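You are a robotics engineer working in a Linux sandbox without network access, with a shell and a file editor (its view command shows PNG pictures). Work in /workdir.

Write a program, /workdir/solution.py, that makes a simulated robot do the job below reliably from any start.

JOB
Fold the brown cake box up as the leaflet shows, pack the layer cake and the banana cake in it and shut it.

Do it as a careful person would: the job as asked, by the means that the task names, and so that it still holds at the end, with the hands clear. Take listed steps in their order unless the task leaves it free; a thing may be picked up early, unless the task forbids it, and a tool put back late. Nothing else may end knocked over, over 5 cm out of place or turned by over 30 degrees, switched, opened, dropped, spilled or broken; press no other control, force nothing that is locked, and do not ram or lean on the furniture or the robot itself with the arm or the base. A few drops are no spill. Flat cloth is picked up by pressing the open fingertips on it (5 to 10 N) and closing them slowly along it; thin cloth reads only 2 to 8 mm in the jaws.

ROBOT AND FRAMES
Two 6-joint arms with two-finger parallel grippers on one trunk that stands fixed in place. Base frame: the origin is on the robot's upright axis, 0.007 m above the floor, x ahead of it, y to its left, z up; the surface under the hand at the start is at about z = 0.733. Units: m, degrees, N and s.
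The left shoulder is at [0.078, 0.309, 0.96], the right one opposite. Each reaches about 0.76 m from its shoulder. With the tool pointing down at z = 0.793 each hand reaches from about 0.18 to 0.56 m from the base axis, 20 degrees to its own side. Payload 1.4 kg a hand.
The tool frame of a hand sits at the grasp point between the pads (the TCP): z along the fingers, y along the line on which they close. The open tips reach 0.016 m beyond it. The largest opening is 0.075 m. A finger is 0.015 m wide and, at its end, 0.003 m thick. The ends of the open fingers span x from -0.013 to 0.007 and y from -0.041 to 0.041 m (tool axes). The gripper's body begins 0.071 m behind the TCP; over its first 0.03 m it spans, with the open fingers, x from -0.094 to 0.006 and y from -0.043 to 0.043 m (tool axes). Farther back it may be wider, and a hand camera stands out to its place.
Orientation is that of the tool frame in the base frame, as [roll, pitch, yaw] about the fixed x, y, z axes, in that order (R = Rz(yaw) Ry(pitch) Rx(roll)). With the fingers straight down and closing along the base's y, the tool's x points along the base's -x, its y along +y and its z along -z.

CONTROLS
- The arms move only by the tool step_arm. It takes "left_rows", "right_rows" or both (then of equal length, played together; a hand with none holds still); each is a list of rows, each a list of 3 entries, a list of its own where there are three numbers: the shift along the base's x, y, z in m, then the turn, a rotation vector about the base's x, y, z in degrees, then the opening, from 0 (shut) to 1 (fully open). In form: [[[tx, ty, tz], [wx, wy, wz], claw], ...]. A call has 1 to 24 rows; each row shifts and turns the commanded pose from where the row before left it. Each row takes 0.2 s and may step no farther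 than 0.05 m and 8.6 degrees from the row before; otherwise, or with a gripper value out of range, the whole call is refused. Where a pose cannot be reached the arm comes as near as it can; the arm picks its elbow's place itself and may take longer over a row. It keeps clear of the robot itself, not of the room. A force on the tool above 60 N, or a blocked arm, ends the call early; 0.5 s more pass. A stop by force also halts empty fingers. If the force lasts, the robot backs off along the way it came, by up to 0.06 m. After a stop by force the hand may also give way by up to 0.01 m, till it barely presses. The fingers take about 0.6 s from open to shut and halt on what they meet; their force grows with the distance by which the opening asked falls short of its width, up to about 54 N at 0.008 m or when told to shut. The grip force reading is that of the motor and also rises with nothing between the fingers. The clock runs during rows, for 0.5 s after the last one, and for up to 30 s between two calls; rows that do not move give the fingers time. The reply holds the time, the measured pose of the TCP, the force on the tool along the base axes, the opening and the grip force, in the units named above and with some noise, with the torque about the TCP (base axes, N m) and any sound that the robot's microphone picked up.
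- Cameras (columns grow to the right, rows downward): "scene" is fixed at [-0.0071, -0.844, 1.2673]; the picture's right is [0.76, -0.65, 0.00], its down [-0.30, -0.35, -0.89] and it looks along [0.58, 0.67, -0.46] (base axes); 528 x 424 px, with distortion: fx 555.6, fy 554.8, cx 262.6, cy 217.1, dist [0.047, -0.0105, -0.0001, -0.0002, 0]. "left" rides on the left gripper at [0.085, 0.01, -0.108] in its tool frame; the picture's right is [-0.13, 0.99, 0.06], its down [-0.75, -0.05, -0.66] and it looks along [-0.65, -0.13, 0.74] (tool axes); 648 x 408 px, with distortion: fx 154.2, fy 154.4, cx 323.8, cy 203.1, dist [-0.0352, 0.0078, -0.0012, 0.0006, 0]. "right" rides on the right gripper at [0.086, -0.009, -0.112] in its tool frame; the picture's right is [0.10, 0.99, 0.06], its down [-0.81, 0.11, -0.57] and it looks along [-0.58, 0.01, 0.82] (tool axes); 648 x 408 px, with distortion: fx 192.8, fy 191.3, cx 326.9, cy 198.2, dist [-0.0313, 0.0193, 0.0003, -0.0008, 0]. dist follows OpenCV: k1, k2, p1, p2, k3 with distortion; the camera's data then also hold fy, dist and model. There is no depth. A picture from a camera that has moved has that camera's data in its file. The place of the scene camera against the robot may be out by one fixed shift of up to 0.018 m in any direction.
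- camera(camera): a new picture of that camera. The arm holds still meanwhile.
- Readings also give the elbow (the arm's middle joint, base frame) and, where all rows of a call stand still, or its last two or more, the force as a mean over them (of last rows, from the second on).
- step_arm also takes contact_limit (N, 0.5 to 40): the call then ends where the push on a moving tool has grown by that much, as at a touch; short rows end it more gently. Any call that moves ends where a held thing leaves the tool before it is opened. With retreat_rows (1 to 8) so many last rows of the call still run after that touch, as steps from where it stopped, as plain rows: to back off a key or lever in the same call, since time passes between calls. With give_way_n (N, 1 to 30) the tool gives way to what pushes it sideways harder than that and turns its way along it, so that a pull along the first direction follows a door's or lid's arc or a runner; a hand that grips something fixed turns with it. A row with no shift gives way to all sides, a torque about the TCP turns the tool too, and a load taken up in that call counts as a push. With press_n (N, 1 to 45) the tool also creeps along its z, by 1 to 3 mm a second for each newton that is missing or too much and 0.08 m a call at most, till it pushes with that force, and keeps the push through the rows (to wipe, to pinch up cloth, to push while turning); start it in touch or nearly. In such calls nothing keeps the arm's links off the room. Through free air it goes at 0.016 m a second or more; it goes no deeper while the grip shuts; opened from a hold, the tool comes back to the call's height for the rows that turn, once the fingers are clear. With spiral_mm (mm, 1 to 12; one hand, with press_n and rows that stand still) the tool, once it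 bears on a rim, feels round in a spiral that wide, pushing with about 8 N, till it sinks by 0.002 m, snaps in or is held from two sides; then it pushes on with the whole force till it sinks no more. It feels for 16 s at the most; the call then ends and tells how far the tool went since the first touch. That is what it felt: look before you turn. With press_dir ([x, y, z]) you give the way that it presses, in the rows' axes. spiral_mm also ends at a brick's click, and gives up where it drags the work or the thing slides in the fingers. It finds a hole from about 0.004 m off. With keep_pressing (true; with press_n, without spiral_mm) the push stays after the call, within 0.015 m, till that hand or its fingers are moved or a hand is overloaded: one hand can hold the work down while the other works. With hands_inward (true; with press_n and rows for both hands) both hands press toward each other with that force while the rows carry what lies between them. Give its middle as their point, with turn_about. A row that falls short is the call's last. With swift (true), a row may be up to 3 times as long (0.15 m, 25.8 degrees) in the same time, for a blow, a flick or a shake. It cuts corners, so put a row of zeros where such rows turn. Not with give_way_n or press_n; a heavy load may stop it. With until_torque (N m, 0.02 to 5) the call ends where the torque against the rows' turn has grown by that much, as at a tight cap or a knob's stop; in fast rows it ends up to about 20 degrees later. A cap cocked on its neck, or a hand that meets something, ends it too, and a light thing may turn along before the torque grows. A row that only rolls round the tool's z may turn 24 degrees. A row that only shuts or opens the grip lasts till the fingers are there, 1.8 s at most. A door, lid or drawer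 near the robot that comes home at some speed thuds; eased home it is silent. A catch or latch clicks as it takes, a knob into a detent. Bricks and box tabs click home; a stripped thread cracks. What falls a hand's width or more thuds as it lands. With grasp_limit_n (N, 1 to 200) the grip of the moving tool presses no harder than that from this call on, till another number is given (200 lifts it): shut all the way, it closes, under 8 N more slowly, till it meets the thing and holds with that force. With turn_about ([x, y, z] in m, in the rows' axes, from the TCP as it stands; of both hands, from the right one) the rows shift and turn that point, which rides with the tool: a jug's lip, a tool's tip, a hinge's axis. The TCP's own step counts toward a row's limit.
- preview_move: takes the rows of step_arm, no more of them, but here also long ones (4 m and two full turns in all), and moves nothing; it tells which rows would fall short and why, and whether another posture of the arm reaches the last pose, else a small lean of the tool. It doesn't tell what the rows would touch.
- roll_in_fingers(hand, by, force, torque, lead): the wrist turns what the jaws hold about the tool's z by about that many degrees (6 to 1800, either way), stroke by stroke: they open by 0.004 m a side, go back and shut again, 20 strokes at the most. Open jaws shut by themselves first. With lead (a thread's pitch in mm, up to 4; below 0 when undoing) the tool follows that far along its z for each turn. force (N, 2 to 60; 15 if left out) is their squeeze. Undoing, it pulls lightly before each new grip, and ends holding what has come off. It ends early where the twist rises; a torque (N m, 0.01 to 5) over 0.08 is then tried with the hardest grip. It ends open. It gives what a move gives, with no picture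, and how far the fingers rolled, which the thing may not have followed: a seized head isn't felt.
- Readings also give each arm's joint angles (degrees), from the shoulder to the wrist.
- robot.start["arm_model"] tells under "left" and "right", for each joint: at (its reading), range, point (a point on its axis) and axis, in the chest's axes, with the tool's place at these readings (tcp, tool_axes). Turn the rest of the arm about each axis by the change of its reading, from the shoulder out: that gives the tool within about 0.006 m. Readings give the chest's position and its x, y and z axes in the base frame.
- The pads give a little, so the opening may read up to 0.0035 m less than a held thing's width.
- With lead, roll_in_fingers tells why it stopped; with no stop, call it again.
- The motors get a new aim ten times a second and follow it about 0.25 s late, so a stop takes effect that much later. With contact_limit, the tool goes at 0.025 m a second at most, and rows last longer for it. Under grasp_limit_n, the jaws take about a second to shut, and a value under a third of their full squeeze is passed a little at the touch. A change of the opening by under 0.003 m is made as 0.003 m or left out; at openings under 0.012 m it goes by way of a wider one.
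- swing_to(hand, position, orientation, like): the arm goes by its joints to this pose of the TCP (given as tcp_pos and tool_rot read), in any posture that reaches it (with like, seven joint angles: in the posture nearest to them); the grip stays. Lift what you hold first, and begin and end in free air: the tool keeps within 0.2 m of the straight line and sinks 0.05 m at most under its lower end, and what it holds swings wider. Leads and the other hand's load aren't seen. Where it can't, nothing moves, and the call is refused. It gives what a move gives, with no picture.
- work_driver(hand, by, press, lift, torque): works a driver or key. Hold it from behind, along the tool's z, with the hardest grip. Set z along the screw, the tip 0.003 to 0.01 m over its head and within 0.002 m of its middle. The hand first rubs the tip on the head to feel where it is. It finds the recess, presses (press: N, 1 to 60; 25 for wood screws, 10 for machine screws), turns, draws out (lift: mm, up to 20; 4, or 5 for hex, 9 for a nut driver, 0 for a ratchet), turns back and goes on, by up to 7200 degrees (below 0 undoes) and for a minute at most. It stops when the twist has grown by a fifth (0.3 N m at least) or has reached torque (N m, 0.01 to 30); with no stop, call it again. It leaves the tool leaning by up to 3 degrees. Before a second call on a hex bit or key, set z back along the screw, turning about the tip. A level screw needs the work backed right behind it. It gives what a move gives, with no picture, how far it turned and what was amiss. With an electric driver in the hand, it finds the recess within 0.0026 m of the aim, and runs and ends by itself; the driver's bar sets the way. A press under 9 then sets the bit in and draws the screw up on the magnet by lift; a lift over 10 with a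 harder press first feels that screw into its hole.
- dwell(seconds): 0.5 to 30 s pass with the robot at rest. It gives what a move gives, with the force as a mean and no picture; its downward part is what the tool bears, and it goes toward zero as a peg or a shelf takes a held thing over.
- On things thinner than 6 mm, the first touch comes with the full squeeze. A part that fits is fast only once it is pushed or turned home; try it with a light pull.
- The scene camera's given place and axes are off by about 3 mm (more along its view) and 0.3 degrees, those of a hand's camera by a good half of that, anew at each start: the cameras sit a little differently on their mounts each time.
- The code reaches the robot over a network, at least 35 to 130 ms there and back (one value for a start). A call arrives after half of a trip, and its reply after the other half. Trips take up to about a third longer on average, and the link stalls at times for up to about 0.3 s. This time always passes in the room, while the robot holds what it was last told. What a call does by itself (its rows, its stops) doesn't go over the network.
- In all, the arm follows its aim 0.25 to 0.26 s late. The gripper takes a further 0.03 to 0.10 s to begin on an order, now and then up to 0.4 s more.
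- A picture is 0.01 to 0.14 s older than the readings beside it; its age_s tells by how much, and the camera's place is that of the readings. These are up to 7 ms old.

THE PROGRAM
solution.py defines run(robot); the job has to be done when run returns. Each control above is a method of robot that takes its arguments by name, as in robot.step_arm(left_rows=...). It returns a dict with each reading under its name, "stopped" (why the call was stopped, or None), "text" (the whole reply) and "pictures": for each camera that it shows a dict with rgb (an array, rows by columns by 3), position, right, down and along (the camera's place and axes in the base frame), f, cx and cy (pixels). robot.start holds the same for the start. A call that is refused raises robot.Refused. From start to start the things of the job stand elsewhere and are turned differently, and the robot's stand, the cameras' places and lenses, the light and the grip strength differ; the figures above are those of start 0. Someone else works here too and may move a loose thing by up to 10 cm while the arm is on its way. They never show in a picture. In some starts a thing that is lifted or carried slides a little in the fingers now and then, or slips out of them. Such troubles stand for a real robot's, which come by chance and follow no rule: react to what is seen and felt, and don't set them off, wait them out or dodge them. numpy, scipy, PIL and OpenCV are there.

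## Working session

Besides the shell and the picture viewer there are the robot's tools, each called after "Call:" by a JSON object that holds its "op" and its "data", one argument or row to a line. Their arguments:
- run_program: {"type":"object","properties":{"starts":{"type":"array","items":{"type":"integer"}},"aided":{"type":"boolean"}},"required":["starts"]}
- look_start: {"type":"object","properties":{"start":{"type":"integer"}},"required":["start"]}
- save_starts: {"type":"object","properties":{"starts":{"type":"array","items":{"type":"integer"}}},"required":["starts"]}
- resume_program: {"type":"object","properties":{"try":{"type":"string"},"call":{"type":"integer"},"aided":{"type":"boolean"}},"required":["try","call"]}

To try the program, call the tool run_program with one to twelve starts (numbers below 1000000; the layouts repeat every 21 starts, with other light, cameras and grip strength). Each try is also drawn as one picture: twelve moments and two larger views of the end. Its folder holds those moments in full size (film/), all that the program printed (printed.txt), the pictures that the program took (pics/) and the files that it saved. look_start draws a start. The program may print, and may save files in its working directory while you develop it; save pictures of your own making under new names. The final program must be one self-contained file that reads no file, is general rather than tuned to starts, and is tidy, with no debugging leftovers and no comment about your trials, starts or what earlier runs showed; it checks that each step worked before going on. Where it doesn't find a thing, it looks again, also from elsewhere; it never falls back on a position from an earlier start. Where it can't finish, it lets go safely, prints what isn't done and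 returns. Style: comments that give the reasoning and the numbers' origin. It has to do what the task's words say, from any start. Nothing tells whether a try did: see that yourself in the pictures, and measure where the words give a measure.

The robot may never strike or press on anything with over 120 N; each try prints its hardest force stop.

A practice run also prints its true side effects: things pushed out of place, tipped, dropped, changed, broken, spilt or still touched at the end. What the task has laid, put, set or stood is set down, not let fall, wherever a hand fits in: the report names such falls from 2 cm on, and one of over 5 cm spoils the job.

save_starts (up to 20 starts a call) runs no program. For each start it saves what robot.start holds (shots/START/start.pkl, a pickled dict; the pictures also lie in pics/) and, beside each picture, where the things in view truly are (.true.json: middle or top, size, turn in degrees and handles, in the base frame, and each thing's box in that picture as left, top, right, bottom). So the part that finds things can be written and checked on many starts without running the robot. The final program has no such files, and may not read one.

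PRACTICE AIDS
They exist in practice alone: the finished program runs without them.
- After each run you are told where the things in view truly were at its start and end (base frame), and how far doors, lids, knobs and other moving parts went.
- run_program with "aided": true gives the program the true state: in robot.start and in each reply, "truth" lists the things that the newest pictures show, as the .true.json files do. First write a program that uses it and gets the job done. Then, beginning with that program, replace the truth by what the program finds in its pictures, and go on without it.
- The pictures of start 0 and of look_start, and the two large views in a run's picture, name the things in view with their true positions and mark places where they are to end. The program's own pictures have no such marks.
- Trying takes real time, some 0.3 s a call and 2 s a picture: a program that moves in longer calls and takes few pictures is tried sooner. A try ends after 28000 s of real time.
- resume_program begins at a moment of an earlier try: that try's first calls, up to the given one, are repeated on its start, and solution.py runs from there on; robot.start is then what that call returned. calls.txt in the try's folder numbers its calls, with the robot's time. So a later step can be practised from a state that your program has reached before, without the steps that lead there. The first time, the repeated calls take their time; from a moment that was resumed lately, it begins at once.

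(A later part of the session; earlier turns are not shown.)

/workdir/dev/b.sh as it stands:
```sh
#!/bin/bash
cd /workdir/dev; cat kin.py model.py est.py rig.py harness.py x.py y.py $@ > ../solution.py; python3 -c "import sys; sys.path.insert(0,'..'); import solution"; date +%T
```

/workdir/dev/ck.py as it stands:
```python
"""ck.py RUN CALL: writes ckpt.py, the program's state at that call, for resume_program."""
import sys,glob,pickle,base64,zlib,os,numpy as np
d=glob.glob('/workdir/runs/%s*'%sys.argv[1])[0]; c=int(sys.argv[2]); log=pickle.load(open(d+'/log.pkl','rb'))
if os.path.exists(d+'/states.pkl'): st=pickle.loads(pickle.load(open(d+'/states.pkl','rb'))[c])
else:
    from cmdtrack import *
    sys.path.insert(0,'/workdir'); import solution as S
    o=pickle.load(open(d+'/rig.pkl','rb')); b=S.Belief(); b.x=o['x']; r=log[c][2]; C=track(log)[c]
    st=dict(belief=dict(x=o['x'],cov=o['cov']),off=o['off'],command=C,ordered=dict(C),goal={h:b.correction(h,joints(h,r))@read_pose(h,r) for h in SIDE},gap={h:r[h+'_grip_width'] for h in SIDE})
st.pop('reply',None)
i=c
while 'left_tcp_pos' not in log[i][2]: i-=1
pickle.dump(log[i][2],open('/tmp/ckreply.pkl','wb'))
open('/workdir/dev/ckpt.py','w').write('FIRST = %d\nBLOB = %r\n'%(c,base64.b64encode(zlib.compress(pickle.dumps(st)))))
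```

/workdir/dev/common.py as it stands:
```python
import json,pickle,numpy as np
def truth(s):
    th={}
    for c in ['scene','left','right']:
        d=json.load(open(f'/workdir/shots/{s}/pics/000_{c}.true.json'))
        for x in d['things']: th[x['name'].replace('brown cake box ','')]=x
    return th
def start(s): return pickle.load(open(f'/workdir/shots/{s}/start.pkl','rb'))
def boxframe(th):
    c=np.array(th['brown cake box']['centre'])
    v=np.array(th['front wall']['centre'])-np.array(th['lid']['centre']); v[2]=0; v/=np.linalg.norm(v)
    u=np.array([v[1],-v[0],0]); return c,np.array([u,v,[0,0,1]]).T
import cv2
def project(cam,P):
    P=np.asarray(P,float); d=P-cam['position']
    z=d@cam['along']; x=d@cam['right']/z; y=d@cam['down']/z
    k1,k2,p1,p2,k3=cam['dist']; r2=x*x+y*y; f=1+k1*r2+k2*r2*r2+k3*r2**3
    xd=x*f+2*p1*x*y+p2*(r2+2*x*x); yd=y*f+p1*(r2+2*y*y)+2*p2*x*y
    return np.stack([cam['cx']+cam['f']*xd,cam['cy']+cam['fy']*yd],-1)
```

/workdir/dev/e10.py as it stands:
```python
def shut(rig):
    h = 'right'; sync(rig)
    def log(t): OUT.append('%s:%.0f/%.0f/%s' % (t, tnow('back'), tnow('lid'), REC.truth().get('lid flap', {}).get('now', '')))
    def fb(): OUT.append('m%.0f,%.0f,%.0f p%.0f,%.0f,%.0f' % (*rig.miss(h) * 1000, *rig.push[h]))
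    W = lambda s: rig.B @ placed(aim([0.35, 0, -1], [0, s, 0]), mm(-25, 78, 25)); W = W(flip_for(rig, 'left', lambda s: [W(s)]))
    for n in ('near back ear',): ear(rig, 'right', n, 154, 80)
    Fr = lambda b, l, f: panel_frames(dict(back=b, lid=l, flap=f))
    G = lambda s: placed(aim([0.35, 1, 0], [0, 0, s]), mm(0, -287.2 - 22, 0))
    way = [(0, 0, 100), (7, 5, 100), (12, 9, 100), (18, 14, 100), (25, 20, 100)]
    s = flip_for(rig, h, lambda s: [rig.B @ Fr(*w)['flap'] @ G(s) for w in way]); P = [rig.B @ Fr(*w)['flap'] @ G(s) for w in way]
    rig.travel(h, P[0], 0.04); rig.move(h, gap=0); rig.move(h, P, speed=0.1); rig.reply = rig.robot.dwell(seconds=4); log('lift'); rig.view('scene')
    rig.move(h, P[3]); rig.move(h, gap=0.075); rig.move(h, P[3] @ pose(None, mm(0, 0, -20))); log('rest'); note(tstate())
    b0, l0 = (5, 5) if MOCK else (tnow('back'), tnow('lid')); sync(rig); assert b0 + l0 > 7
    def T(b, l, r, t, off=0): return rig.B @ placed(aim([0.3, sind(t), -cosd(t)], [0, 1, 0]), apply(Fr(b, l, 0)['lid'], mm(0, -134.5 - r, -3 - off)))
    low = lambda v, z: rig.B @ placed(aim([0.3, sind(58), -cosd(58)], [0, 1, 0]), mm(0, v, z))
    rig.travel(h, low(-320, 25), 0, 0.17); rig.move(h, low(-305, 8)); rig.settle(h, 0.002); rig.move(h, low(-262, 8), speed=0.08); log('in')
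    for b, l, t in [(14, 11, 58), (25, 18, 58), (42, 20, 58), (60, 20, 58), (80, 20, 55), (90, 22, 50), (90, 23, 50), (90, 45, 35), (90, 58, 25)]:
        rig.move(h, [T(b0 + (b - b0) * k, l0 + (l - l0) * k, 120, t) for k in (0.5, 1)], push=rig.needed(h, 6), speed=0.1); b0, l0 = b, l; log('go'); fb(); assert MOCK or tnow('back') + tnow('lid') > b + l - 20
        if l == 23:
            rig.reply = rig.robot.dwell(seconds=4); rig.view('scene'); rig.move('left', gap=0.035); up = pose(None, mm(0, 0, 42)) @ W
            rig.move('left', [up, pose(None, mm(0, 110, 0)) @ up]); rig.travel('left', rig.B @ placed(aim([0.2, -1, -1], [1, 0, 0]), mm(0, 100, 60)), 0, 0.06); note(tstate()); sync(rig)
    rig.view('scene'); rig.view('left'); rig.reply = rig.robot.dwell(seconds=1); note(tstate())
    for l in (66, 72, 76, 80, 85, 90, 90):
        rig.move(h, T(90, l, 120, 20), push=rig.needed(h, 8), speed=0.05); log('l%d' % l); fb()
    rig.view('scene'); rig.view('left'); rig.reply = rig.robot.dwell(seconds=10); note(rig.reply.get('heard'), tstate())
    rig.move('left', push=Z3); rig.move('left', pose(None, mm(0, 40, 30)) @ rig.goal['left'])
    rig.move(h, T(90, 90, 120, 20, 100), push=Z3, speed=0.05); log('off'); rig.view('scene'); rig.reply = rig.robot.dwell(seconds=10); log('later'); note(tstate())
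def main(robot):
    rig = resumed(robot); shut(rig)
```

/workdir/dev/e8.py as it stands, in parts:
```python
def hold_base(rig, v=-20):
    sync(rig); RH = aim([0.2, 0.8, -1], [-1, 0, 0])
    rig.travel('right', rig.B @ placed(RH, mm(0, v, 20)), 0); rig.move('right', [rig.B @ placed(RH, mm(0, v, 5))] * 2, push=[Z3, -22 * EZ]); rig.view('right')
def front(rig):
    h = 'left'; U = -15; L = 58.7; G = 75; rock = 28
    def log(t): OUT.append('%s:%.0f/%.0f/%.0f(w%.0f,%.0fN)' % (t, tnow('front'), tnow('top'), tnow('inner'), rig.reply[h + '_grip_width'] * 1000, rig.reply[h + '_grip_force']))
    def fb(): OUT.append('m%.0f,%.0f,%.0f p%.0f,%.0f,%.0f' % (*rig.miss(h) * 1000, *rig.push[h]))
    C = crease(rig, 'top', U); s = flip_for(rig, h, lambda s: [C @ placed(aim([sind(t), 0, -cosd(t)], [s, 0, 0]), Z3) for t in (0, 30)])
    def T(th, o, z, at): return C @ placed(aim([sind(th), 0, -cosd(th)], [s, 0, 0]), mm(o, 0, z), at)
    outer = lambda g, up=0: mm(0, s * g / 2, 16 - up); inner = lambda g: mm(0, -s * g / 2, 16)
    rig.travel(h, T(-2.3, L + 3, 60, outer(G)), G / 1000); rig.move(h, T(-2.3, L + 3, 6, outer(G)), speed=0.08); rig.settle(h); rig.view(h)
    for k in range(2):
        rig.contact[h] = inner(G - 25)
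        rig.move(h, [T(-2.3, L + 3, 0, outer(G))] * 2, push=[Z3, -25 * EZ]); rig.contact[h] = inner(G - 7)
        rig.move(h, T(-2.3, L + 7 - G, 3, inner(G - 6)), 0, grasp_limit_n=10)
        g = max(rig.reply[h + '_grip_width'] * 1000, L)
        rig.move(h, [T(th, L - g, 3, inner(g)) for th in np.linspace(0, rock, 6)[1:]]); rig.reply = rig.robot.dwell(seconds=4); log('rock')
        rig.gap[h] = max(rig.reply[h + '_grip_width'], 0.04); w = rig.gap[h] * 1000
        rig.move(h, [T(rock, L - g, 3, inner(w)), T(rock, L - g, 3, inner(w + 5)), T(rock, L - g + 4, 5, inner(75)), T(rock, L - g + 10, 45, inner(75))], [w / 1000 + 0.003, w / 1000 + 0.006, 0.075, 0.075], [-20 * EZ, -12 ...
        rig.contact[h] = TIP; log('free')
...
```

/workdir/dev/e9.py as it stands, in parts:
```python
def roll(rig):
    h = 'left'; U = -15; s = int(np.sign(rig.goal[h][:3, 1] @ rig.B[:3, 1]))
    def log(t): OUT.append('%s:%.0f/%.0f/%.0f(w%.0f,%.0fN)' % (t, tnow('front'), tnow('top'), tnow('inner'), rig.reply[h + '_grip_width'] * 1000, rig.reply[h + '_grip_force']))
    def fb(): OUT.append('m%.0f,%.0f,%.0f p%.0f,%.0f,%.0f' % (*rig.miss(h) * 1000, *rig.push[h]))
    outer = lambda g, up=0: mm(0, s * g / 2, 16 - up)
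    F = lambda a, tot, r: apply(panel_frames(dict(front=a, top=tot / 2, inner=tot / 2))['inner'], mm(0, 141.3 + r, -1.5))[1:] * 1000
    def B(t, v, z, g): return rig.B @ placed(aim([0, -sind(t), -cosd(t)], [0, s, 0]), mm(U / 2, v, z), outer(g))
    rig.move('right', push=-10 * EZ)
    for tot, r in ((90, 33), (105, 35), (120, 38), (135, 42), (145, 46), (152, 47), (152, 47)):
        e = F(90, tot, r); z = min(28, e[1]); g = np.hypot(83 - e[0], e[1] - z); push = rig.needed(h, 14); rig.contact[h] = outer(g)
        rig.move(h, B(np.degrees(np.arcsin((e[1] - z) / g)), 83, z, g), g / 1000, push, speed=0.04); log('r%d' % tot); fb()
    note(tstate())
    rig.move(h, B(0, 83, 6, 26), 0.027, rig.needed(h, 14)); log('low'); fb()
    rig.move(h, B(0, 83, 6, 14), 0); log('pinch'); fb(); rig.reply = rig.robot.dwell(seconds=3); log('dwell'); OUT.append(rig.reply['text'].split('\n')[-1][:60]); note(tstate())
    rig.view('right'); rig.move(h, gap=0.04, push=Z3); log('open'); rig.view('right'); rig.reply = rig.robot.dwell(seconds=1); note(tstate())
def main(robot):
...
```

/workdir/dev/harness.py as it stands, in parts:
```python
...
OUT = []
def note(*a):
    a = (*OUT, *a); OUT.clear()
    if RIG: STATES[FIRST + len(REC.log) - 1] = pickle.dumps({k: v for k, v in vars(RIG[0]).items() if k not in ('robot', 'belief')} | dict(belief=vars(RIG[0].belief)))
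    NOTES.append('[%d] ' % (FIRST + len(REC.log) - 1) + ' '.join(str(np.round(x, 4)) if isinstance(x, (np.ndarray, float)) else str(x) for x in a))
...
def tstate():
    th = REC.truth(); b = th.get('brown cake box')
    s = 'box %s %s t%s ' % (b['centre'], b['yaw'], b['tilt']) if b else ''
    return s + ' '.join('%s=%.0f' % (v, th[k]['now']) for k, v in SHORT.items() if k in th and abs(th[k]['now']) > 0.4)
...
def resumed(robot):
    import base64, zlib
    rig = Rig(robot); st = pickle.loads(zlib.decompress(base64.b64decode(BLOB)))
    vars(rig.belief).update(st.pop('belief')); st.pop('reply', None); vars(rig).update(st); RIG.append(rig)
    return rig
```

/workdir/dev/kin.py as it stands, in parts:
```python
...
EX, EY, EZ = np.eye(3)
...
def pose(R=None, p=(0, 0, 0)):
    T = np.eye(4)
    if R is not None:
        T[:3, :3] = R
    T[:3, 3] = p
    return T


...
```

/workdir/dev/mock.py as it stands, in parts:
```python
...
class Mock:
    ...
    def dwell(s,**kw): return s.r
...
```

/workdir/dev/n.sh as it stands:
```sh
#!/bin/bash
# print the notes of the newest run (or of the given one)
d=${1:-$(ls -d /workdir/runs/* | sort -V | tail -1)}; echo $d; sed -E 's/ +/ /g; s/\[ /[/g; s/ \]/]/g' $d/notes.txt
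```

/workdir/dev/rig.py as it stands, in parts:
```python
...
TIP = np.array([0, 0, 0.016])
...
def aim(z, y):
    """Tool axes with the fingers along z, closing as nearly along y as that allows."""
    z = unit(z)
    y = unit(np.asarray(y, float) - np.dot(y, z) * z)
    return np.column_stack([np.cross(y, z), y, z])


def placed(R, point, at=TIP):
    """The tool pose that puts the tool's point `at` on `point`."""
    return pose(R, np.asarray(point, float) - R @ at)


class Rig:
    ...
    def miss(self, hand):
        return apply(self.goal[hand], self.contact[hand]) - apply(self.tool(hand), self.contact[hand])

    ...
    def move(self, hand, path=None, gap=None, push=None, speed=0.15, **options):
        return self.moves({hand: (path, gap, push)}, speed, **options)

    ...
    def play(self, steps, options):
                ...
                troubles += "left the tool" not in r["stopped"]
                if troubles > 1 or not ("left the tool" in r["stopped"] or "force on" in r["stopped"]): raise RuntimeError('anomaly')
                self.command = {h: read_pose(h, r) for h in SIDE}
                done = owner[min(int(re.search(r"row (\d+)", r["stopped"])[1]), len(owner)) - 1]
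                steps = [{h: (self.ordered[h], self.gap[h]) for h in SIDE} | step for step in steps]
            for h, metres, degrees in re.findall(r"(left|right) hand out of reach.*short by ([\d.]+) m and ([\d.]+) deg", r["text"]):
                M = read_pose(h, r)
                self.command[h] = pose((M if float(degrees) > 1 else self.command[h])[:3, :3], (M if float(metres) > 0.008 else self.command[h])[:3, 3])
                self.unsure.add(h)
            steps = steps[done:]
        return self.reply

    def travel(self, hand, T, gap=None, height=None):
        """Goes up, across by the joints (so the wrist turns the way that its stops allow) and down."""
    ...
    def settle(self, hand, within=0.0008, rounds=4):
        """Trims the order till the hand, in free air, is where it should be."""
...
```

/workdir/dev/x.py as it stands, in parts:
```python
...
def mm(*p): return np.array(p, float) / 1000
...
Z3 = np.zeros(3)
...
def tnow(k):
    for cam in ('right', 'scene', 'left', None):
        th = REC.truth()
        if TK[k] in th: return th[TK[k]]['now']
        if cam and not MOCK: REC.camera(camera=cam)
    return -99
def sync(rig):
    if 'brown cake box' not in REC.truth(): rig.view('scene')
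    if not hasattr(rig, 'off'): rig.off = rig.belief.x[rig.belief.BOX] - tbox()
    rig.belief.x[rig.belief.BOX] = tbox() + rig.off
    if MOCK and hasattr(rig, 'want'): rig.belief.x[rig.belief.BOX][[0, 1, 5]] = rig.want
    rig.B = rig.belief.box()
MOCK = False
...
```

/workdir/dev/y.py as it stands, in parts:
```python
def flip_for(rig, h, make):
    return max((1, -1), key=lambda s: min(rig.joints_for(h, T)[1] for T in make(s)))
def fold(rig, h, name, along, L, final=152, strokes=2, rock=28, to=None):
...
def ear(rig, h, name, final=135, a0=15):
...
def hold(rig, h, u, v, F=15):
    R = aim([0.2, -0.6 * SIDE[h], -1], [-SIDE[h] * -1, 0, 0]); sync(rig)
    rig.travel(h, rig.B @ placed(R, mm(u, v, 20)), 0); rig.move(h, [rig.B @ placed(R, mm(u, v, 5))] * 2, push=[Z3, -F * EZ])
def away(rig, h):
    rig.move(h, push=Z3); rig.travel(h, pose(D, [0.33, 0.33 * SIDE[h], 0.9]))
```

Call:
{"op": "resume_program", "data": {
  "try": "030_start5",
  "call": 352,
  "aided": true
}}

```text
start 5: the program ran to its end; ended at 699 s after 17 calls; force stops 0; side effects: order box front is still touched; order box inner is still touched; picture: runs/031_start5/film.png
truly, at the start (base frame, m): brown cake box middle [0.488, -0.129, 0.746], turned 174.0 degrees; layer cake middle [0.45, 0.303, 0.759], turned 161.0 degrees; brown cake box inside top [0.487, -0.131, 0.747], turned 174.0 degrees; banana cake middle [0.654, 0.12, 0.759], turned 58.0 degrees; brown cake box right side middle [0.37, -0.117, 0.746], turned to 0.0 degrees (shut 90.0, open 0.0); brown cake box right back ear middle [0.36, -0.225, 0.746], turned to 0.0 degrees (shut 90.0, open 0.0); brown cake box right front ear middle [0.381, -0.01, 0.746], turned to -0.0 degrees (shut 90.0, open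 0.0); brown cake box right lid wing middle [0.36, -0.332, 0.746], turned to 0.0 degrees (shut 90.0, open 0.0); brown cake box back wall middle [0.477, -0.237, 0.746], turned to -0.0 degrees (shut 90.0, open 0.0); brown cake box front wall middle [0.498, -0.021, 0.746], turned to -0.0 degrees (shut 90.0, open 0.0); brown cake box lid middle [0.467, -0.339, 0.746], turned to 0.0 degrees (shut 90.0, open 0.0); brown cake box wall top middle [0.501, 0.008, 0.746], turned to -0.0 degrees (shut 90.0, open 0.0); brown cake box inner wall middle [0.504, 0.038, 0.746], turned to -0.0 degrees (shut 90.0, open 0.0); brown cake box left side middle [0.605, -0.141, 0.746], turned to 0.0 degrees (shut 90.0, open 0.0); brown cake box left back ear middle [0.594, -0.248, 0.746], turned to 0.0 degrees (shut 90.0, open 0.0); brown cake box lid flap middle [0.457, -0.437, 0.746], turned to 0.0 degrees (shut 90.0, open 0.0)
truly, at the end (base frame, m): brown cake box middle [0.431, -0.055, 0.746], turned 178.0 degrees; layer cake middle [0.45, 0.303, 0.759], turned 162.0 degrees; brown cake box inside top [0.431, -0.057, 0.747], turned 178.0 degrees; banana cake middle [0.654, 0.12, 0.759], turned 58.0 degrees; brown cake box inner wall middle [0.434, 0.02, 0.774], turned to 99.8 degrees (shut 90.0, open 0.0); brown cake box front wall middle [0.434, 0.027, 0.772], turned to 89.8 degrees (shut 90.0, open 0.0); brown cake box wall top middle [0.434, 0.023, 0.799], turned to 80.7 degrees (shut 90.0, open 0.0); brown cake box left front ear middle [0.496, 0.021, 0.772], turned to 89.6 degrees (shut 90.0, open 0.0); brown cake box right side middle [0.34, -0.052, 0.772], turned to 88.9 degrees (shut 90.0, open 0.0); brown cake box lid flap middle [0.423, -0.337, 0.788], turned to 96.2 degrees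 (shut 90.0, open 0.0); brown cake box lid middle [0.425, -0.266, 0.759], turned to -0.3 degrees (shut 90.0, open 0.0); brown cake box right lid wing middle [0.339, -0.264, 0.78], turned to 91.0 degrees (shut 90.0, open 0.0); brown cake box left lid wing middle [0.513, -0.269, 0.78], turned to 88.4 degrees (shut 90.0, open 0.0); brown cake box left side middle [0.523, -0.058, 0.772], turned to 90.2 degrees (shut 90.0, open 0.0); brown cake box right back ear middle [0.366, -0.136, 0.773], turned to 81.8 degrees (shut 90.0, open 0.0); brown cake box back wall middle [0.428, -0.163, 0.749], turned to 6.0 degrees (shut 90.0, open 0.0)
truly, parts that move: brown cake box right side turns from 90 (shut) to 0 (open) degrees: 0 at the start, 0 to 89.5 on the way, 88.9 at the end; brown cake box right back ear turns from 90 (shut) to 0 (open) degrees: 0 at the start, 0 to 111.7 on the way, 81.8 at the end; brown cake box right front ear turns from 90 (shut) to 0 (open) degrees: -0 at the start, -0 to 90 on the way, 89.6 at the end; brown cake box right lid wing turns from 90 (shut) to 0 (open) degrees: 0 at the start, 0 to 91 on the way, 91 at the end; brown cake box back wall turns from 90 (shut) to 0 (open) degrees: -0 at the start, -0.1 to 26.7 on the way, 6 at the end; brown cake box front wall turns from 90 (shut) to 0 (open) degrees: -0 at the start, -0 to 90.4 on the way, 89.8 at the end; brown cake box lid turns from 90 (shut) to 0 (open) degrees: 0 at the start, -0.3 to 15 on the way, -0.3 at the end; brown cake box wall top turns from 90 (shut) to 0 (open) degrees: -0 at the start, -0 to 80.7 on the way, 80.7 at the end
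[369] EXC AssertionError() shut:703 < main:719
```

```bash
cd /workdir/dev; ./n.sh
```

```text
/workdir/runs/031_start5
[360] ['right hand out of reach, approached as far as the arm can: row 11 (row 11: the arm would meet the other arm; short by 0.004 m and 4.0 degrees)'] ['right hand out of reach, approached as far as the arm can: row 1 (row 1: the arm would meet the other arm; short by 0.001 m and 8.0 degrees)'] near back ear at 111.5 box [0.432, -0.055, 0.746] 179.0 t0 RS=90 LS=90 RFE=90 RBE=82 LBE=90 FW=90 WT=80 IW=100 RW=91 LW=88
[369] lift:27/15/101.7 rest:6/-0/96.2 box [0.431, -0.055, 0.746] 178.0 t0 RS=89 LS=90 RFE=90 RBE=82 FW=90 WT=81 IW=100 BW=6 RW=91 LW=88 FL=96
[369] EXC AssertionError() shut:703 < main:719
```

```bash
cd /workdir/dev; python3 - <<'E'
f=open('e8.py').read().split('def main')[0].replace("for k in range(2):","for k in range(4):")
r=open('e9.py').read().split('def main')[0].replace(" OUT.append(rig.reply['text'].split('\\n')[-1][:60]);","")
r+='''    P = lambda s, z=55: rig.B @ placed(aim(-EZ, [s, 0, 0]), mm(U, 76, z)); s = flip_for(rig, h, lambda s: [P(s)]); rig.contact[h] = TIP
    rig.travel(h, P(s, 62), 0); rig.settle(h); rig.move(h, [P(s)] * 2, push=[Z3, -20 * EZ]); log('press'); fb(); rig.move(h, [P(s), P(s, 70)], push=Z3); log('off'); note(tstate())
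'''
s=open('e10.py').read().split('def main')[0]
s=s.replace("    for n in ('near back ear',): ear(rig, 'right', n, 154, 80)\n","    rig.travel('left', W, 0.04); rig.settle('left', 0.002); rig.move('left', gap=0.007)\n")
s=s.replace("assert b0 + l0 > 7","assert b0 + l0 > 4").replace("(7, 5, 100), (12, 9, 100), (18, 14, 100), (25, 20, 100)","(7, 5, 100), (13, 9, 100), (21, 12, 100), (32, 14, 100)")
m='''def main(robot):
    rig = resumed(robot); sync(rig)
    away(rig, 'right'); hold(rig, 'left', -20, 175)
    for n in ('far back ear', 'near back ear'): ear(rig, 'right', n, 154)
    hold(rig, 'right', 0, -200); rig.move('left', push=Z3)
    for n in ('far front ear', 'near front ear'): ear(rig, 'left', n, 149)
    away(rig, 'left'); rig.move('right', push=Z3); hold_base(rig); rig.reply = rig.robot.dwell(seconds=1); note(tstate())
    front(rig); roll(rig)
    away(rig, 'left'); rig.move('right', push=Z3)
    fold(rig, 'right', 'near wing', -228, 45.2, 154, strokes=2)
    fold(rig, 'right', 'far wing', -228, 45.2, 156, strokes=2)
    fold(rig, 'right', 'flap', 0, 45.8, 162)
    shut(rig)
'''
open('e11.py','w').write(f+r+s+m)
E
python3 ck.py 024 121; ./b.sh ckpt.py e11.py; python3 mock.py 5
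```

```text
10:21:56
mock done 246
```

Call:
{"op": "resume_program", "data": {
  "try": "024_start5",
  "call": 121,
  "aided": true
}}

```text
start 5: the program ran to its end; ended at 495 s after 161 calls; force stops 0; side effects: order box on the floor; picture: runs/032_start5/film.png
truly, at the start (base frame, m): brown cake box middle [0.488, -0.129, 0.746], turned 174.0 degrees; layer cake middle [0.45, 0.303, 0.759], turned 161.0 degrees; brown cake box inside top [0.487, -0.131, 0.747], turned 174.0 degrees; banana cake middle [0.654, 0.12, 0.759], turned 58.0 degrees; brown cake box right side middle [0.37, -0.117, 0.746], turned to 0.0 degrees (shut 90.0, open 0.0); brown cake box right back ear middle [0.36, -0.225, 0.746], turned to 0.0 degrees (shut 90.0, open 0.0); brown cake box right front ear middle [0.381, -0.01, 0.746], turned to -0.0 degrees (shut 90.0, open 0.0); brown cake box right lid wing middle [0.36, -0.332, 0.746], turned to 0.0 degrees (shut 90.0, open 0.0); brown cake box back wall middle [0.477, -0.237, 0.746], turned to -0.0 degrees (shut 90.0, open 0.0); brown cake box front wall middle [0.498, -0.021, 0.746], turned to -0.0 degrees (shut 90.0, open 0.0); brown cake box lid middle [0.467, -0.339, 0.746], turned to 0.0 degrees (shut 90.0, open 0.0); brown cake box wall top middle [0.501, 0.008, 0.746], turned to -0.0 degrees (shut 90.0, open 0.0); brown cake box inner wall middle [0.504, 0.038, 0.746], turned to -0.0 degrees (shut 90.0, open 0.0); brown cake box left side middle [0.605, -0.141, 0.746], turned to 0.0 degrees (shut 90.0, open 0.0); brown cake box left back ear middle [0.594, -0.248, 0.746], turned to 0.0 degrees (shut 90.0, open 0.0); brown cake box lid flap middle [0.457, -0.437, 0.746], turned to 0.0 degrees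 (shut 90.0, open 0.0)
truly, at the end (base frame, m): layer cake middle [0.451, 0.302, 0.759], turned 162.0 degrees; banana cake middle [0.654, 0.12, 0.759], turned 58.0 degrees
truly, parts that move: brown cake box right side turns from 90 (shut) to 0 (open) degrees: 0 at the start, 0 to 147 on the way, 89.2 at the end; brown cake box right back ear turns from 90 (shut) to 0 (open) degrees: 0 at the start, -25.5 to 153.4 on the way, 74 at the end; brown cake box right front ear turns from 90 (shut) to 0 (open) degrees: -0 at the start, -25.3 to 148.1 on the way, 89.6 at the end; brown cake box right lid wing turns from 90 (shut) to 0 (open) degrees: 0 at the start, 0 to 0 on the way, 0 at the end; brown cake box back wall turns from 90 (shut) to 0 (open) degrees: -0 at the start, -2 to 0.2 on the way, -1.6 at the end; brown cake box front wall turns from 90 (shut) to 0 (open) degrees: -0 at the start, -0.7 to 90.5 on the way, 89.7 at the end; brown cake box lid turns from 90 (shut) to 0 (open) degrees: 0 at the start, -1.7 to 1 on the way, -1.7 at the end; brown cake box wall top turns from 90 (shut) to 0 (open) degrees: -0 at the start, -0.1 to 98.1 on the way, 69.8 at the end
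[282] ['left hand out of reach, approached as far as the arm can: row 1 (row 1: the arm would meet the other arm; short by 0.013 m and 0.0 degrees)'] ['left hand out of reach, approached as far as the arm can: row 1 (row 1: the arm would meet the other arm; short by 0.043 m and 7.0 degrees)'] ['right hand out of reach, approached as far as the arm can: row 3 (row 3: the arm would meet the other arm; short by 0.006 m and 1.0 degrees)'] ['right hand out of reach, approached as far as the arm can: row 1 (row 1: the arm would meet the other arm; short by 0.027 m and 0.0 degrees)'] ['right hand out of reach, approached as far as the arm can: row 1 (row 1: the arm would meet the other arm; short by 0.041 m and 1.0 degrees)'] ['heard: thud'] rock:-99(w0,40N) free:-99(w75,0N) EXC KeyError('brown cake box') tbox:527 < sync:583 < fold:642 < main:784
```

```bash
cd /workdir/dev; ./n.sh | sed -E 's/ m-?[0-9]+,-?[0-9]+,-?[0-9]+ p-?[0-9]+,-?[0-9]+,-?[0-9]+//g; s/ RFE=(89|90)//; s/ LFE=(89|90)//; s/ [RL]S=(89|90)//g'
```

```text
/workdir/runs/032_start5
[134] far back ear at 153.2 box [0.412, -0.029, 0.746] -180.0 t0 RS=87 RFE=-10 LFE=-21 RBE=-10 LBE=90
[143] near back ear at 153.4 box [0.412, -0.029, 0.746] -180.0 t0 RS=88 RFE=-10 LFE=-21 RBE=91 LBE=90
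[155] far front ear at 147.9 box [0.412, -0.029, 0.746] -180.0 t0 LFE=87 RBE=90 LBE=90
[164] near front ear at 148.1 box [0.412, -0.029, 0.746] -180.0 t0 RS=88 RFE=87 LFE=87 RBE=90
[171] box [0.412, -0.029, 0.746] -180.0 t0 RS=88 RFE=87 LFE=87 RBE=90 LBE=90
[199] rock:-0/2/-1(w0,0N) free:-0/2/-1(w75,0N) rock:-0/18/17(w57,10N) free:-0/5/4(w75,0N) rock:-0/22/23(w63,7N) free:-0/8/9(w75,0N) box [0.412, -0.029, 0.746] -180.0 t0 RS=88 RFE=87 LFE=87 RBE=90 LBE=90 WT=8 IW=9
[219] in:-0/8/9(w0,38N) a5:-0/8/9(w0,39N) a12:5/14/14(w0,39N) a20:14/18/18(w0,38N) a30:31/18/18(w0,38N) a40:48/17/17(w0,38N) a50:64/16/16(w40,0N) a60:75/15/16(w75,0N) a70:85/15/16(w75,0N) a80:90/21/20(w75,0N) a88:90/34/24(w75,1N) a90:90/39/24(w75,0N) box [0.412, -0.029, 0.746] -180.0 t0 RS=88 RBE=90 LBE=90 FW=90 WT=40 IW=24
[225] r90:90/44/23(w50,2N) r105:90/57/24(w45,2N) r120:90/91/23(w38,1N) r135:90/98/32(w33,2N) box [0.412, -0.029, 0.746] -180.0 t0 RBE=90 LBE=90 FW=90 WT=98 IW=32
[231] r150:90/98/51(w24,2N) r160:90/98/59(w20,3N) r170:90/96/62(w19,28N) r180:90/92/69(w17,51N) box [0.412, -0.029, 0.746] -180.0 t0 RBE=90 LBE=90 FW=90 WT=90 IW=72
[237] pinch:90/90/73(w17,49N) pinch:90/89/73(w17,48N) open:89/92/70(w21,20N) box [0.412, -0.029, 0.746] -180.0 t0 RBE=90 LBE=90 FW=89 WT=91 IW=71
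[245] r90:81/69/52(w51,0N) r105:80/66/54(w47,0N) r120:80/67/56(w44,0N) r135:85/66/70(w38,1N) r145:88/82/63(w36,0N) r152:89/86/65(w32,1N) r152:89/87/64(w32,1N) box [0.412, -0.029, 0.746] -180.0 t0 RBE=90 LBE=90 FW=89 WT=87 IW=64
[248] low:89/92/68(w26,1N) pinch:90/69/111(w9,52N) dwell:90/70/111(w9,52N) box [0.413, -0.03, 0.746] 180.0 t0 RBE=90 LBE=90 FW=90 WT=70 IW=111
[252] open:90/70/109(w40,0N) box [0.413, -0.03, 0.746] 180.0 t0 RBE=90 LBE=90 FW=90 WT=70 IW=109
[259] ['left hand out of reach, approached as far as the arm can: row 2 (row 2: the arm would meet the other arm; short by 0.005 m and 1.0 degrees)'] press:90/70/108(w0,35N) ['left hand out of reach, approached as far as the arm can: row 5 (row 5: the arm would meet the other arm; short by 0.006 m and 1.0 degrees)'] off:90/70/108(w0,36N) box [0.413, -0.03, 0.746] 180.0 t0 RBE=90 LBE=90 FW=90 WT=70 IW=108
[282] ['left hand out of reach, approached as far as the arm can: row 1 (row 1: the arm would meet the other arm; short by 0.013 m and 0.0 degrees)'] ['left hand out of reach, approached as far as the arm can: row 1 (row 1: the arm would meet the other arm; short by 0.043 m and 7.0 degrees)'] ['right hand out of reach, approached as far as the arm can: row 3 (row 3: the arm would meet the other arm; short by 0.006 m and 1.0 degrees)'] ['right hand out of reach, approached as far as the arm can: row 1 (row 1: the arm would meet the other arm; short by 0.027 m and 0.0 degrees)'] ['right hand out of reach, approached as far as the arm can: row 1 (row 1: the arm would meet the other arm; short by 0.041 m and 1.0 degrees)'] ['heard: thud'] rock:-99(w0,40N) free:-99(w75,0N) EXC KeyError('brown cake box') tbox:527 < sync:583 < fold:642 < main:784
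```

```bash
cd /workdir/dev; python3 - <<'E'
s=open('rig.py').read()
s=s.replace("                self.unsure.add(h)\n","                self.unsure.add(h)\n                if 'would meet' in r['text']: raise RuntimeError('meet')\n")
open('rig.py','w').write(s)
s=open('e11.py').read(); s=s[s.index('def shut'):s.index('def main')]
m='''def main(robot):
    rig = resumed(robot); sync(rig); h = 'left'
    def log(t): OUT.append('%s:%.0f/%.0f/%.0f' % (t, tnow('front'), tnow('top'), tnow('inner')))
    rig.move('right', push=Z3); rig.move('right', pose(None, mm(0, -60, 90)) @ rig.goal['right']); away(rig, 'right')
    P = lambda s, z=55: rig.B @ placed(aim(-EZ, [s, 0, 0]), mm(-5, 76, z)); s = flip_for(rig, h, lambda s: [P(s)]); rig.contact[h] = TIP
    rig.travel(h, P(s, 62), 0); rig.settle(h); rig.move(h, [P(s)] * 2, push=[Z3, -20 * EZ]); log('press'); OUT.append(rig.miss(h)); rig.reply = robot.dwell(seconds=4); log('held'); rig.move(h, [P(s), P(s, 70)], push=Z3); log('off'); note(tstate())
    away(rig, 'left')
    fold(rig, 'right', 'near wing', -228, 45.2, 154, strokes=2)
    fold(rig, 'right', 'far wing', -228, 45.2, 156, strokes=2)
    fold(rig, 'right', 'flap', 0, 45.8, 162)
    shut(rig)
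'''
open('e12.py','w').write(s+m)
E
python3 ck.py 032 252; ./b.sh ckpt.py e12.py; python3 mock.py 5; cat >> n.sh <<'E'
E
sed -i "s#s/ \\\\]/\]/g'#s/ \\\\]/]/g; s/ [RL](FE|S|BE)=(89|90|91)//g; s/ FW=(89|90)//'#" n.sh; cat n.sh
```

```text
10:32:36
mock done 197
#!/bin/bash
# print the notes of the newest run (or of the given one)
d=${1:-$(ls -d /workdir/runs/* | sort -V | tail -1)}; echo $d; sed -E 's/ +/ /g; s/\[ /[/g; s/ \]/]/g; s/ [RL](FE|S|BE)=(89|90|91)//g; s/ FW=(89|90)//' $d/notes.txt
```

Call:
{"op": "resume_program", "data": {
  "try": "032_start5",
  "call": 252,
  "aided": true
}}

```text
start 5: the program ran to its end; ended at 728 s after 143 calls; force stops 0; side effects: order box inner is still touched; picture: runs/033_start5/film.png
truly, at the start (base frame, m): brown cake box middle [0.488, -0.129, 0.746], turned 174.0 degrees; layer cake middle [0.45, 0.303, 0.759], turned 161.0 degrees; brown cake box inside top [0.487, -0.131, 0.747], turned 174.0 degrees; banana cake middle [0.654, 0.12, 0.759], turned 58.0 degrees; brown cake box right side middle [0.37, -0.117, 0.746], turned to 0.0 degrees (shut 90.0, open 0.0); brown cake box right back ear middle [0.36, -0.225, 0.746], turned to 0.0 degrees (shut 90.0, open 0.0); brown cake box right front ear middle [0.381, -0.01, 0.746], turned to -0.0 degrees (shut 90.0, open 0.0); brown cake box right lid wing middle [0.36, -0.332, 0.746], turned to 0.0 degrees (shut 90.0, open 0.0); brown cake box back wall middle [0.477, -0.237, 0.746], turned to -0.0 degrees (shut 90.0, open 0.0); brown cake box front wall middle [0.498, -0.021, 0.746], turned to -0.0 degrees (shut 90.0, open 0.0); brown cake box lid middle [0.467, -0.339, 0.746], turned to 0.0 degrees (shut 90.0, open 0.0); brown cake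 box wall top middle [0.501, 0.008, 0.746], turned to -0.0 degrees (shut 90.0, open 0.0); brown cake box inner wall middle [0.504, 0.038, 0.746], turned to -0.0 degrees (shut 90.0, open 0.0); brown cake box left side middle [0.605, -0.141, 0.746], turned to 0.0 degrees (shut 90.0, open 0.0); brown cake box left back ear middle [0.594, -0.248, 0.746], turned to 0.0 degrees (shut 90.0, open 0.0); brown cake box lid flap middle [0.457, -0.437, 0.746], turned to 0.0 degrees (shut 90.0, open 0.0)
truly, at the end (base frame, m): brown cake box middle [0.399, -0.079, 0.746], turned 179.0 degrees; layer cake middle [0.451, 0.302, 0.759], turned 162.0 degrees; brown cake box inside top [0.399, -0.081, 0.748], turned 179.0 degrees; banana cake middle [0.654, 0.12, 0.759], turned 58.0 degrees; brown cake box inner wall middle [0.4, 0.056, 0.78], turned to 53.0 degrees (shut 90.0, open 0.0); brown cake box wall top middle [0.4, 0.058, 0.752], turned to 41.2 degrees (shut 90.0, open 0.0); brown cake box front wall middle [0.4, 0.029, 0.748], turned to 4.4 degrees (shut 90.0, open 0.0); brown cake box right front ear middle [0.334, 0.01, 0.774], turned to 70.3 degrees (shut 90.0, open 0.0); brown cake box left front ear middle [0.462, 0.001, 0.772], turned to 85.9 degrees (shut 90.0, open 0.0); brown cake box right lid wing middle [0.309, -0.293, 0.766], turned to 89.6 degrees (shut 90.0, open 0.0); brown cake box right side middle [0.306, -0.078, 0.773], turned to 86.9 degrees (shut 90.0, open 0.0); brown cake box right back ear middle [0.334, -0.157, 0.775], turned to 89.4 degrees (shut 90.0, open 0.0); brown cake box lid middle [0.397, -0.29, 0.746], turned to 0.1 degrees (shut 90.0, open 0.0); brown cake box back wall middle [0.398, -0.187, 0.746], turned to -0.6 degrees (shut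 90.0, open 0.0); brown cake box left back ear middle [0.46, -0.158, 0.773], turned to 89.2 degrees (shut 90.0, open 0.0); brown cake box left lid wing middle [0.482, -0.295, 0.766], turned to 93.2 degrees (shut 90.0, open 0.0)
truly, parts that move: brown cake box right side turns from 90 (shut) to 0 (open) degrees: 0 at the start, 0 to 90.9 on the way, 86.9 at the end; brown cake box right back ear turns from 90 (shut) to 0 (open) degrees: 0 at the start, -10.4 to 153.4 on the way, 89.4 at the end; brown cake box right front ear turns from 90 (shut) to 0 (open) degrees: -0 at the start, -10.2 to 148.1 on the way, 70.3 at the end; brown cake box right lid wing turns from 90 (shut) to 0 (open) degrees: 0 at the start, 0 to 151.2 on the way, 89.6 at the end; brown cake box back wall turns from 90 (shut) to 0 (open) degrees: -0 at the start, -1.3 to 0.2 on the way, -0.6 at the end; brown cake box front wall turns from 90 (shut) to 0 (open) degrees: -0 at the start, -0.7 to 90.5 on the way, 4.4 at the end; brown cake box lid turns from 90 (shut) to 0 (open) degrees: 0 at the start, -1.3 to 1 on the way, 0.1 at the end; brown cake box wall top turns from 90 (shut) to 0 (open) degrees: -0 at the start, -0.1 to 98.1 on the way, 41.2 at the end
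[395] EXC AssertionError() shut:704 < main:729
```

```bash
cd /workdir/dev; ./n.sh
```

```text
/workdir/runs/033_start5
[264] press:90/70/108 [-0.0016 0.0018 -0.0056] held:90/70/108 off:90/70/108 box [0.414, -0.027, 0.746] 180.0 t0 WT=70 IW=108
[302] rock:42(w59,7N) free:16(w72,0N) rock:58(w53,6N) free:25(w75,0N) LEFT fork:84(w4,6N) shut:88(w2,52N) z29 over:116(w2,52N) rest:65(w40,0N) up:81(w47,0N) fold:147(w26,0N) held:151(w26,0N) rest:90(w60,0N) near wing box [0.398, -0.025, 0.746] 180.0 t0 RS=88 FW=52 WT=53 IW=64 RW=90 FL=1
[342] rock:44(w60,9N) free:18(w75,0N) rock:62(w53,10N) free:28(w75,0N) LEFT fork:84(w4,6N) shut:84(w4,6N) z23 over:117(w2,52N) rest:66(w40,0N) up:84(w48,0N) fold:156(w25,0N) held:156(w25,0N) rest:93(w60,0N) far wing box [0.393, -0.025, 0.746] 178.0 t0 RS=87 FW=51 WT=53 IW=63 RW=90 LW=93 FL=1
[381] rock:42(w60,7N) free:16(w75,0N) rock:59(w55,9N) free:27(w75,0N) LEFT fork:85(w4,5N) shut:89(w2,52N) z25 over:118(w2,51N) rest:66(w40,0N) up:83(w47,0N) fold:160(w23,0N) held:162(w23,0N) rest:96(w60,0N) flap box [0.397, -0.022, 0.746] 178.0 t0 RS=87 RFE=86 FW=50 WT=53 IW=63 RW=90 LW=93 FL=96
[395] lift:-1/0/ rest:-1/0/ box [0.399, -0.079, 0.746] 179.0 t0 RS=87 RFE=70 LFE=86 FW=4 WT=41 IW=53 BW=-1 RW=90 LW=93
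[395] EXC AssertionError() shut:704 < main:729
```

```bash
cd /workdir/dev; cat > tab.py <<'E'
import sys,glob,pickle,numpy as np
log=pickle.load(open(glob.glob('/workdir/runs/%s*'%sys.argv[1])[0]+'/log.pkl','rb')); last=None
for i in eval(sys.argv[2]):
    if i>=len(log): break
    r=log[i][2]; t={x['name'].replace('brown cake box ',''):x for x in r.get('truth',[])}
    if not all(k in t for k in('front wall','wall top','inner wall')) or 'left_grip_width' not in r: continue
    a=np.array([t[k]['now'] for k in('front wall','wall top','inner wall')]); c=np.radians(np.cumsum(a)); L=np.array([53,6.8,54.1])
    if last is not None and np.abs(a-last).max()<0.15 and not r.get('heard'): continue
    last=a; print(i,a,'tab %.1f %.2f'%(81.5+L@np.cos(c),L@np.sin(c)),'hinge %.1f'%(81.5+L[:2]@np.cos(c[:2])),'w%.1f %.0fN'%(r['left_grip_width']*1e3,r['left_grip_force']),r.get('heard',''))
E
python3 tab.py 026 "range(213,245)"; echo; python3 tab.py 032 "range(245,253)"; python3 tab.py 033 "range(253,290)"; python3 tab.py 028 "range(341,350)"
```

```text
213 [90.5 97.8 52.9] tab 48.2 4.61 hinge 74.3 w31.5 1N 
214 [90.4 97.5 60. ] tab 54.0 1.94 hinge 74.4 w26.0 3N 
215 [90.2 75.9 92.3] tab 63.8 1.64 hinge 74.7 w17.3 40N 
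216 [ 90.   72.2 108. ] tab 75.2 0.98 hinge 75.0 w8.7 52N 
218 [ 89.6  77.3 101.8] tab 74.0 0.45 hinge 75.2 w39.6 0N 
220 [ 89.6  78.3 100.8] tab 74.0 0.34 hinge 75.2 w39.6 0N 
221 [ 89.6  78.5 100.5] tab 73.9 0.32 hinge 75.2 w39.6 0N 
222 [ 89.6  78.9 100.1] tab 73.9 0.27 hinge 75.2 w39.6 0N 
223 [ 89.6  79.1 100. ] tab 74.0 0.25 hinge 75.2 w39.6 0N 
225 [89.6 79.4 99.7] tab 74.0 0.21 hinge 75.2 w39.6 0N 
226 [89.6 80.  99.1] tab 74.0 0.14 hinge 75.2 w39.6 0N 
228 [89.6 80.2 98.9] tab 74.0 0.12 hinge 75.2 w39.6 0N 

245 [88.9 87.1 64.4] tab 49.0 6.42 hinge 75.7 w31.6 1N 
246 [89.4 91.6 67.9] tab 55.8 2.41 hinge 75.3 w25.7 1N 
247 [ 90.2  69.2 110.8] tab 75.1 1.29 hinge 74.9 w8.8 52N 
248 [ 90.1  69.5 110.6] tab 75.2 1.27 hinge 75.0 w8.7 52N 
250 [ 89.8  69.5 108.9] tab 73.6 1.33 hinge 75.3 w40.1 0N 
253 [ 89.8  69.5 108.8] tab 73.5 1.33 hinge 75.3 w40.1 0N 
256 [ 89.8  69.6 108.6] tab 73.4 1.33 hinge 75.3 w40.1 0N 
257 [ 89.8  70.  108.1] tab 73.3 1.28 hinge 75.3 w0.0 36N 
262 [ 89.7  70.2 107.8] tab 73.2 1.28 hinge 75.4 w0.0 36N 
263 [ 89.7  70.2 107.5] tab 72.9 1.29 hinge 75.4 w0.0 36N 
341 [89.5 80.4 98.7] tab 73.9 0.11 hinge 75.3 w39.6 0N 
344 [89.7 80.5 99.9] tab 75.2 0.06 hinge 75.1 w8.8 34N 
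347 [90.4 80.9 99.6] tab 75.3 -0.07 hinge 74.4 w8.8 35N 
```

```bash
cd /workdir/dev; python3 - <<'E'
s=open('e12.py').read(); a=s.index("    rig.move('right', push=Z3); rig.move('right', pose(None, mm(0, -60"); b=s.index("    away(rig, 'left')\n    fold")
s=s[:a]+'''    for N, F in ((20, 35), (12, 35), (6, 25)):
        rig.move(h, gap=0, push=-F * EZ, grasp_limit_n=N); log('seat'); OUT.append('w%.1f %.0fN' % (rig.reply['left_grip_width'] * 1000, rig.reply['left_grip_force'])); OUT.append(rig.miss(h))
    rig.move(h, push=Z3); log('eased'); rig.move(h, gap=0.04, grasp_limit_n=200); log('open'); note(tstate())
    assert MOCK or tnow('top') > 78
    rig.move('right', push=Z3); rig.move('right', pose(None, mm(0, -60, 90)) @ rig.goal['right']); away(rig, 'right')
'''+s[b:]
open('e12.py','w').write(s)
E
python3 ck.py 032 248; ./b.sh ckpt.py e12.py; python3 mock.py 5
```

```text
10:44:12
mock done 194
```

Call:
{"op": "resume_program", "data": {
  "try": "032_start5",
  "call": 248,
  "aided": true
}}

```text
start 5: the program ran to its end; ended at 744 s after 155 calls; force stops 1, the hardest at 60 N; side effects: order box lid is still touched; order box flap is still touched; picture: runs/034_start5/film.png
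truly, at the start (base frame, m): brown cake box middle [0.488, -0.129, 0.746], turned 174.0 degrees; layer cake middle [0.45, 0.303, 0.759], turned 161.0 degrees; brown cake box inside top [0.487, -0.131, 0.747], turned 174.0 degrees; banana cake middle [0.654, 0.12, 0.759], turned 58.0 degrees; brown cake box right side middle [0.37, -0.117, 0.746], turned to 0.0 degrees (shut 90.0, open 0.0); brown cake box right back ear middle [0.36, -0.225, 0.746], turned to 0.0 degrees (shut 90.0, open 0.0); brown cake box right front ear middle [0.381, -0.01, 0.746], turned to -0.0 degrees (shut 90.0, open 0.0); brown cake box right lid wing middle [0.36, -0.332, 0.746], turned to 0.0 degrees (shut 90.0, open 0.0); brown cake box back wall middle [0.477, -0.237, 0.746], turned to -0.0 degrees (shut 90.0, open 0.0); brown cake box front wall middle [0.498, -0.021, 0.746], turned to -0.0 degrees (shut 90.0, open 0.0); brown cake box lid middle [0.467, -0.339, 0.746], turned to 0.0 degrees (shut 90.0, open 0.0); brown cake box wall top middle [0.501, 0.008, 0.746], turned to -0.0 degrees (shut 90.0, open 0.0); brown cake box inner wall middle [0.504, 0.038, 0.746], turned to -0.0 degrees (shut 90.0, open 0.0); brown cake box left side middle [0.605, -0.141, 0.746], turned to 0.0 degrees (shut 90.0, open 0.0); brown cake box left back ear middle [0.594, -0.248, 0.746], turned to 0.0 degrees (shut 90.0, open 0.0); brown cake box lid flap middle [0.457, -0.437, 0.746], turned to 0.0 degrees (shut 90.0, open 0.0)
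truly, at the end (base frame, m): brown cake box middle [0.421, 0.227, 0.746], turned -166.0 degrees; layer cake middle [0.445, 0.341, 0.759], turned -166.0 degrees; brown cake box inside top [0.421, 0.225, 0.747], turned -166.0 degrees; banana cake middle [0.654, 0.12, 0.759], turned 58.0 degrees; brown cake box lid middle [0.447, 0.123, 0.872], turned to 9.2 degrees (shut 90.0, open 0.0); brown cake box back wall middle [0.442, 0.14, 0.771], turned to 73.2 degrees (shut 90.0, open 0.0); brown cake box lid flap middle [0.444, 0.133, 0.955], turned to 78.6 degrees (shut 90.0, open 0.0); brown cake box right back ear middle [0.379, 0.136, 0.773], turned to 89.8 degrees (shut 90.0, open 0.0); brown cake box right lid wing middle [0.357, 0.121, 0.878], turned to 89.8 degrees (shut 90.0, open 0.0); brown cake box left back ear middle [0.5, 0.166, 0.772], turned to 89.6 degrees (shut 90.0, open 0.0); brown cake box left lid wing middle [0.525, 0.163, 0.878], turned to 92.8 degrees (shut 90.0, open 0.0); brown cake box right side middle [0.332, 0.205, 0.772], turned to 89.3 degrees (shut 90.0, open 0.0); brown cake box left side middle [0.51, 0.249, 0.772], turned to 89.8 degrees (shut 90.0, open 0.0); brown cake box wall top middle [0.402, 0.303, 0.799], turned to 81.0 degrees (shut 90.0, open 0.0); brown cake box inner wall middle [0.403, 0.299, 0.774], turned to 98.1 degrees (shut 90.0, open 0.0); brown cake box front wall middle [0.401, 0.306, 0.772], turned to 89.5 degrees (shut 90.0, open 0.0)
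truly, parts that move: brown cake box right side turns from 90 (shut) to 0 (open) degrees: 0 at the start, 0 to 90.9 on the way, 89.3 at the end; brown cake box right back ear turns from 90 (shut) to 0 (open) degrees: 0 at the start, -10.4 to 153.4 on the way, 89.8 at the end; brown cake box right front ear turns from 90 (shut) to 0 (open) degrees: -0 at the start, -10.2 to 148.1 on the way, 89.6 at the end; brown cake box right lid wing turns from 90 (shut) to 0 (open) degrees: 0 at the start, 0 to 151.5 on the way, 89.8 at the end; brown cake box back wall turns from 90 (shut) to 0 (open) degrees: -0 at the start, -1.3 to 90.5 on the way, 73.2 at the end; brown cake box front wall turns from 90 (shut) to 0 (open) degrees: -0 at the start, -0.7 to 90.5 on the way, 89.5 at the end; brown cake box lid turns from 90 (shut) to 0 (open) degrees: 0 at the start, -3.2 to 16.6 on the way, 9.2 at the end; brown cake box wall top turns from 90 (shut) to 0 (open) degrees: -0 at the start, -0.1 to 98.1 on the way, 81 at the end
[403] ['stops so far: 1, the hardest at 60 N'] go:73/9/78.6 m-24,35,-3 p1,3,-2 EXC AssertionError() shut:709 < main:731
```

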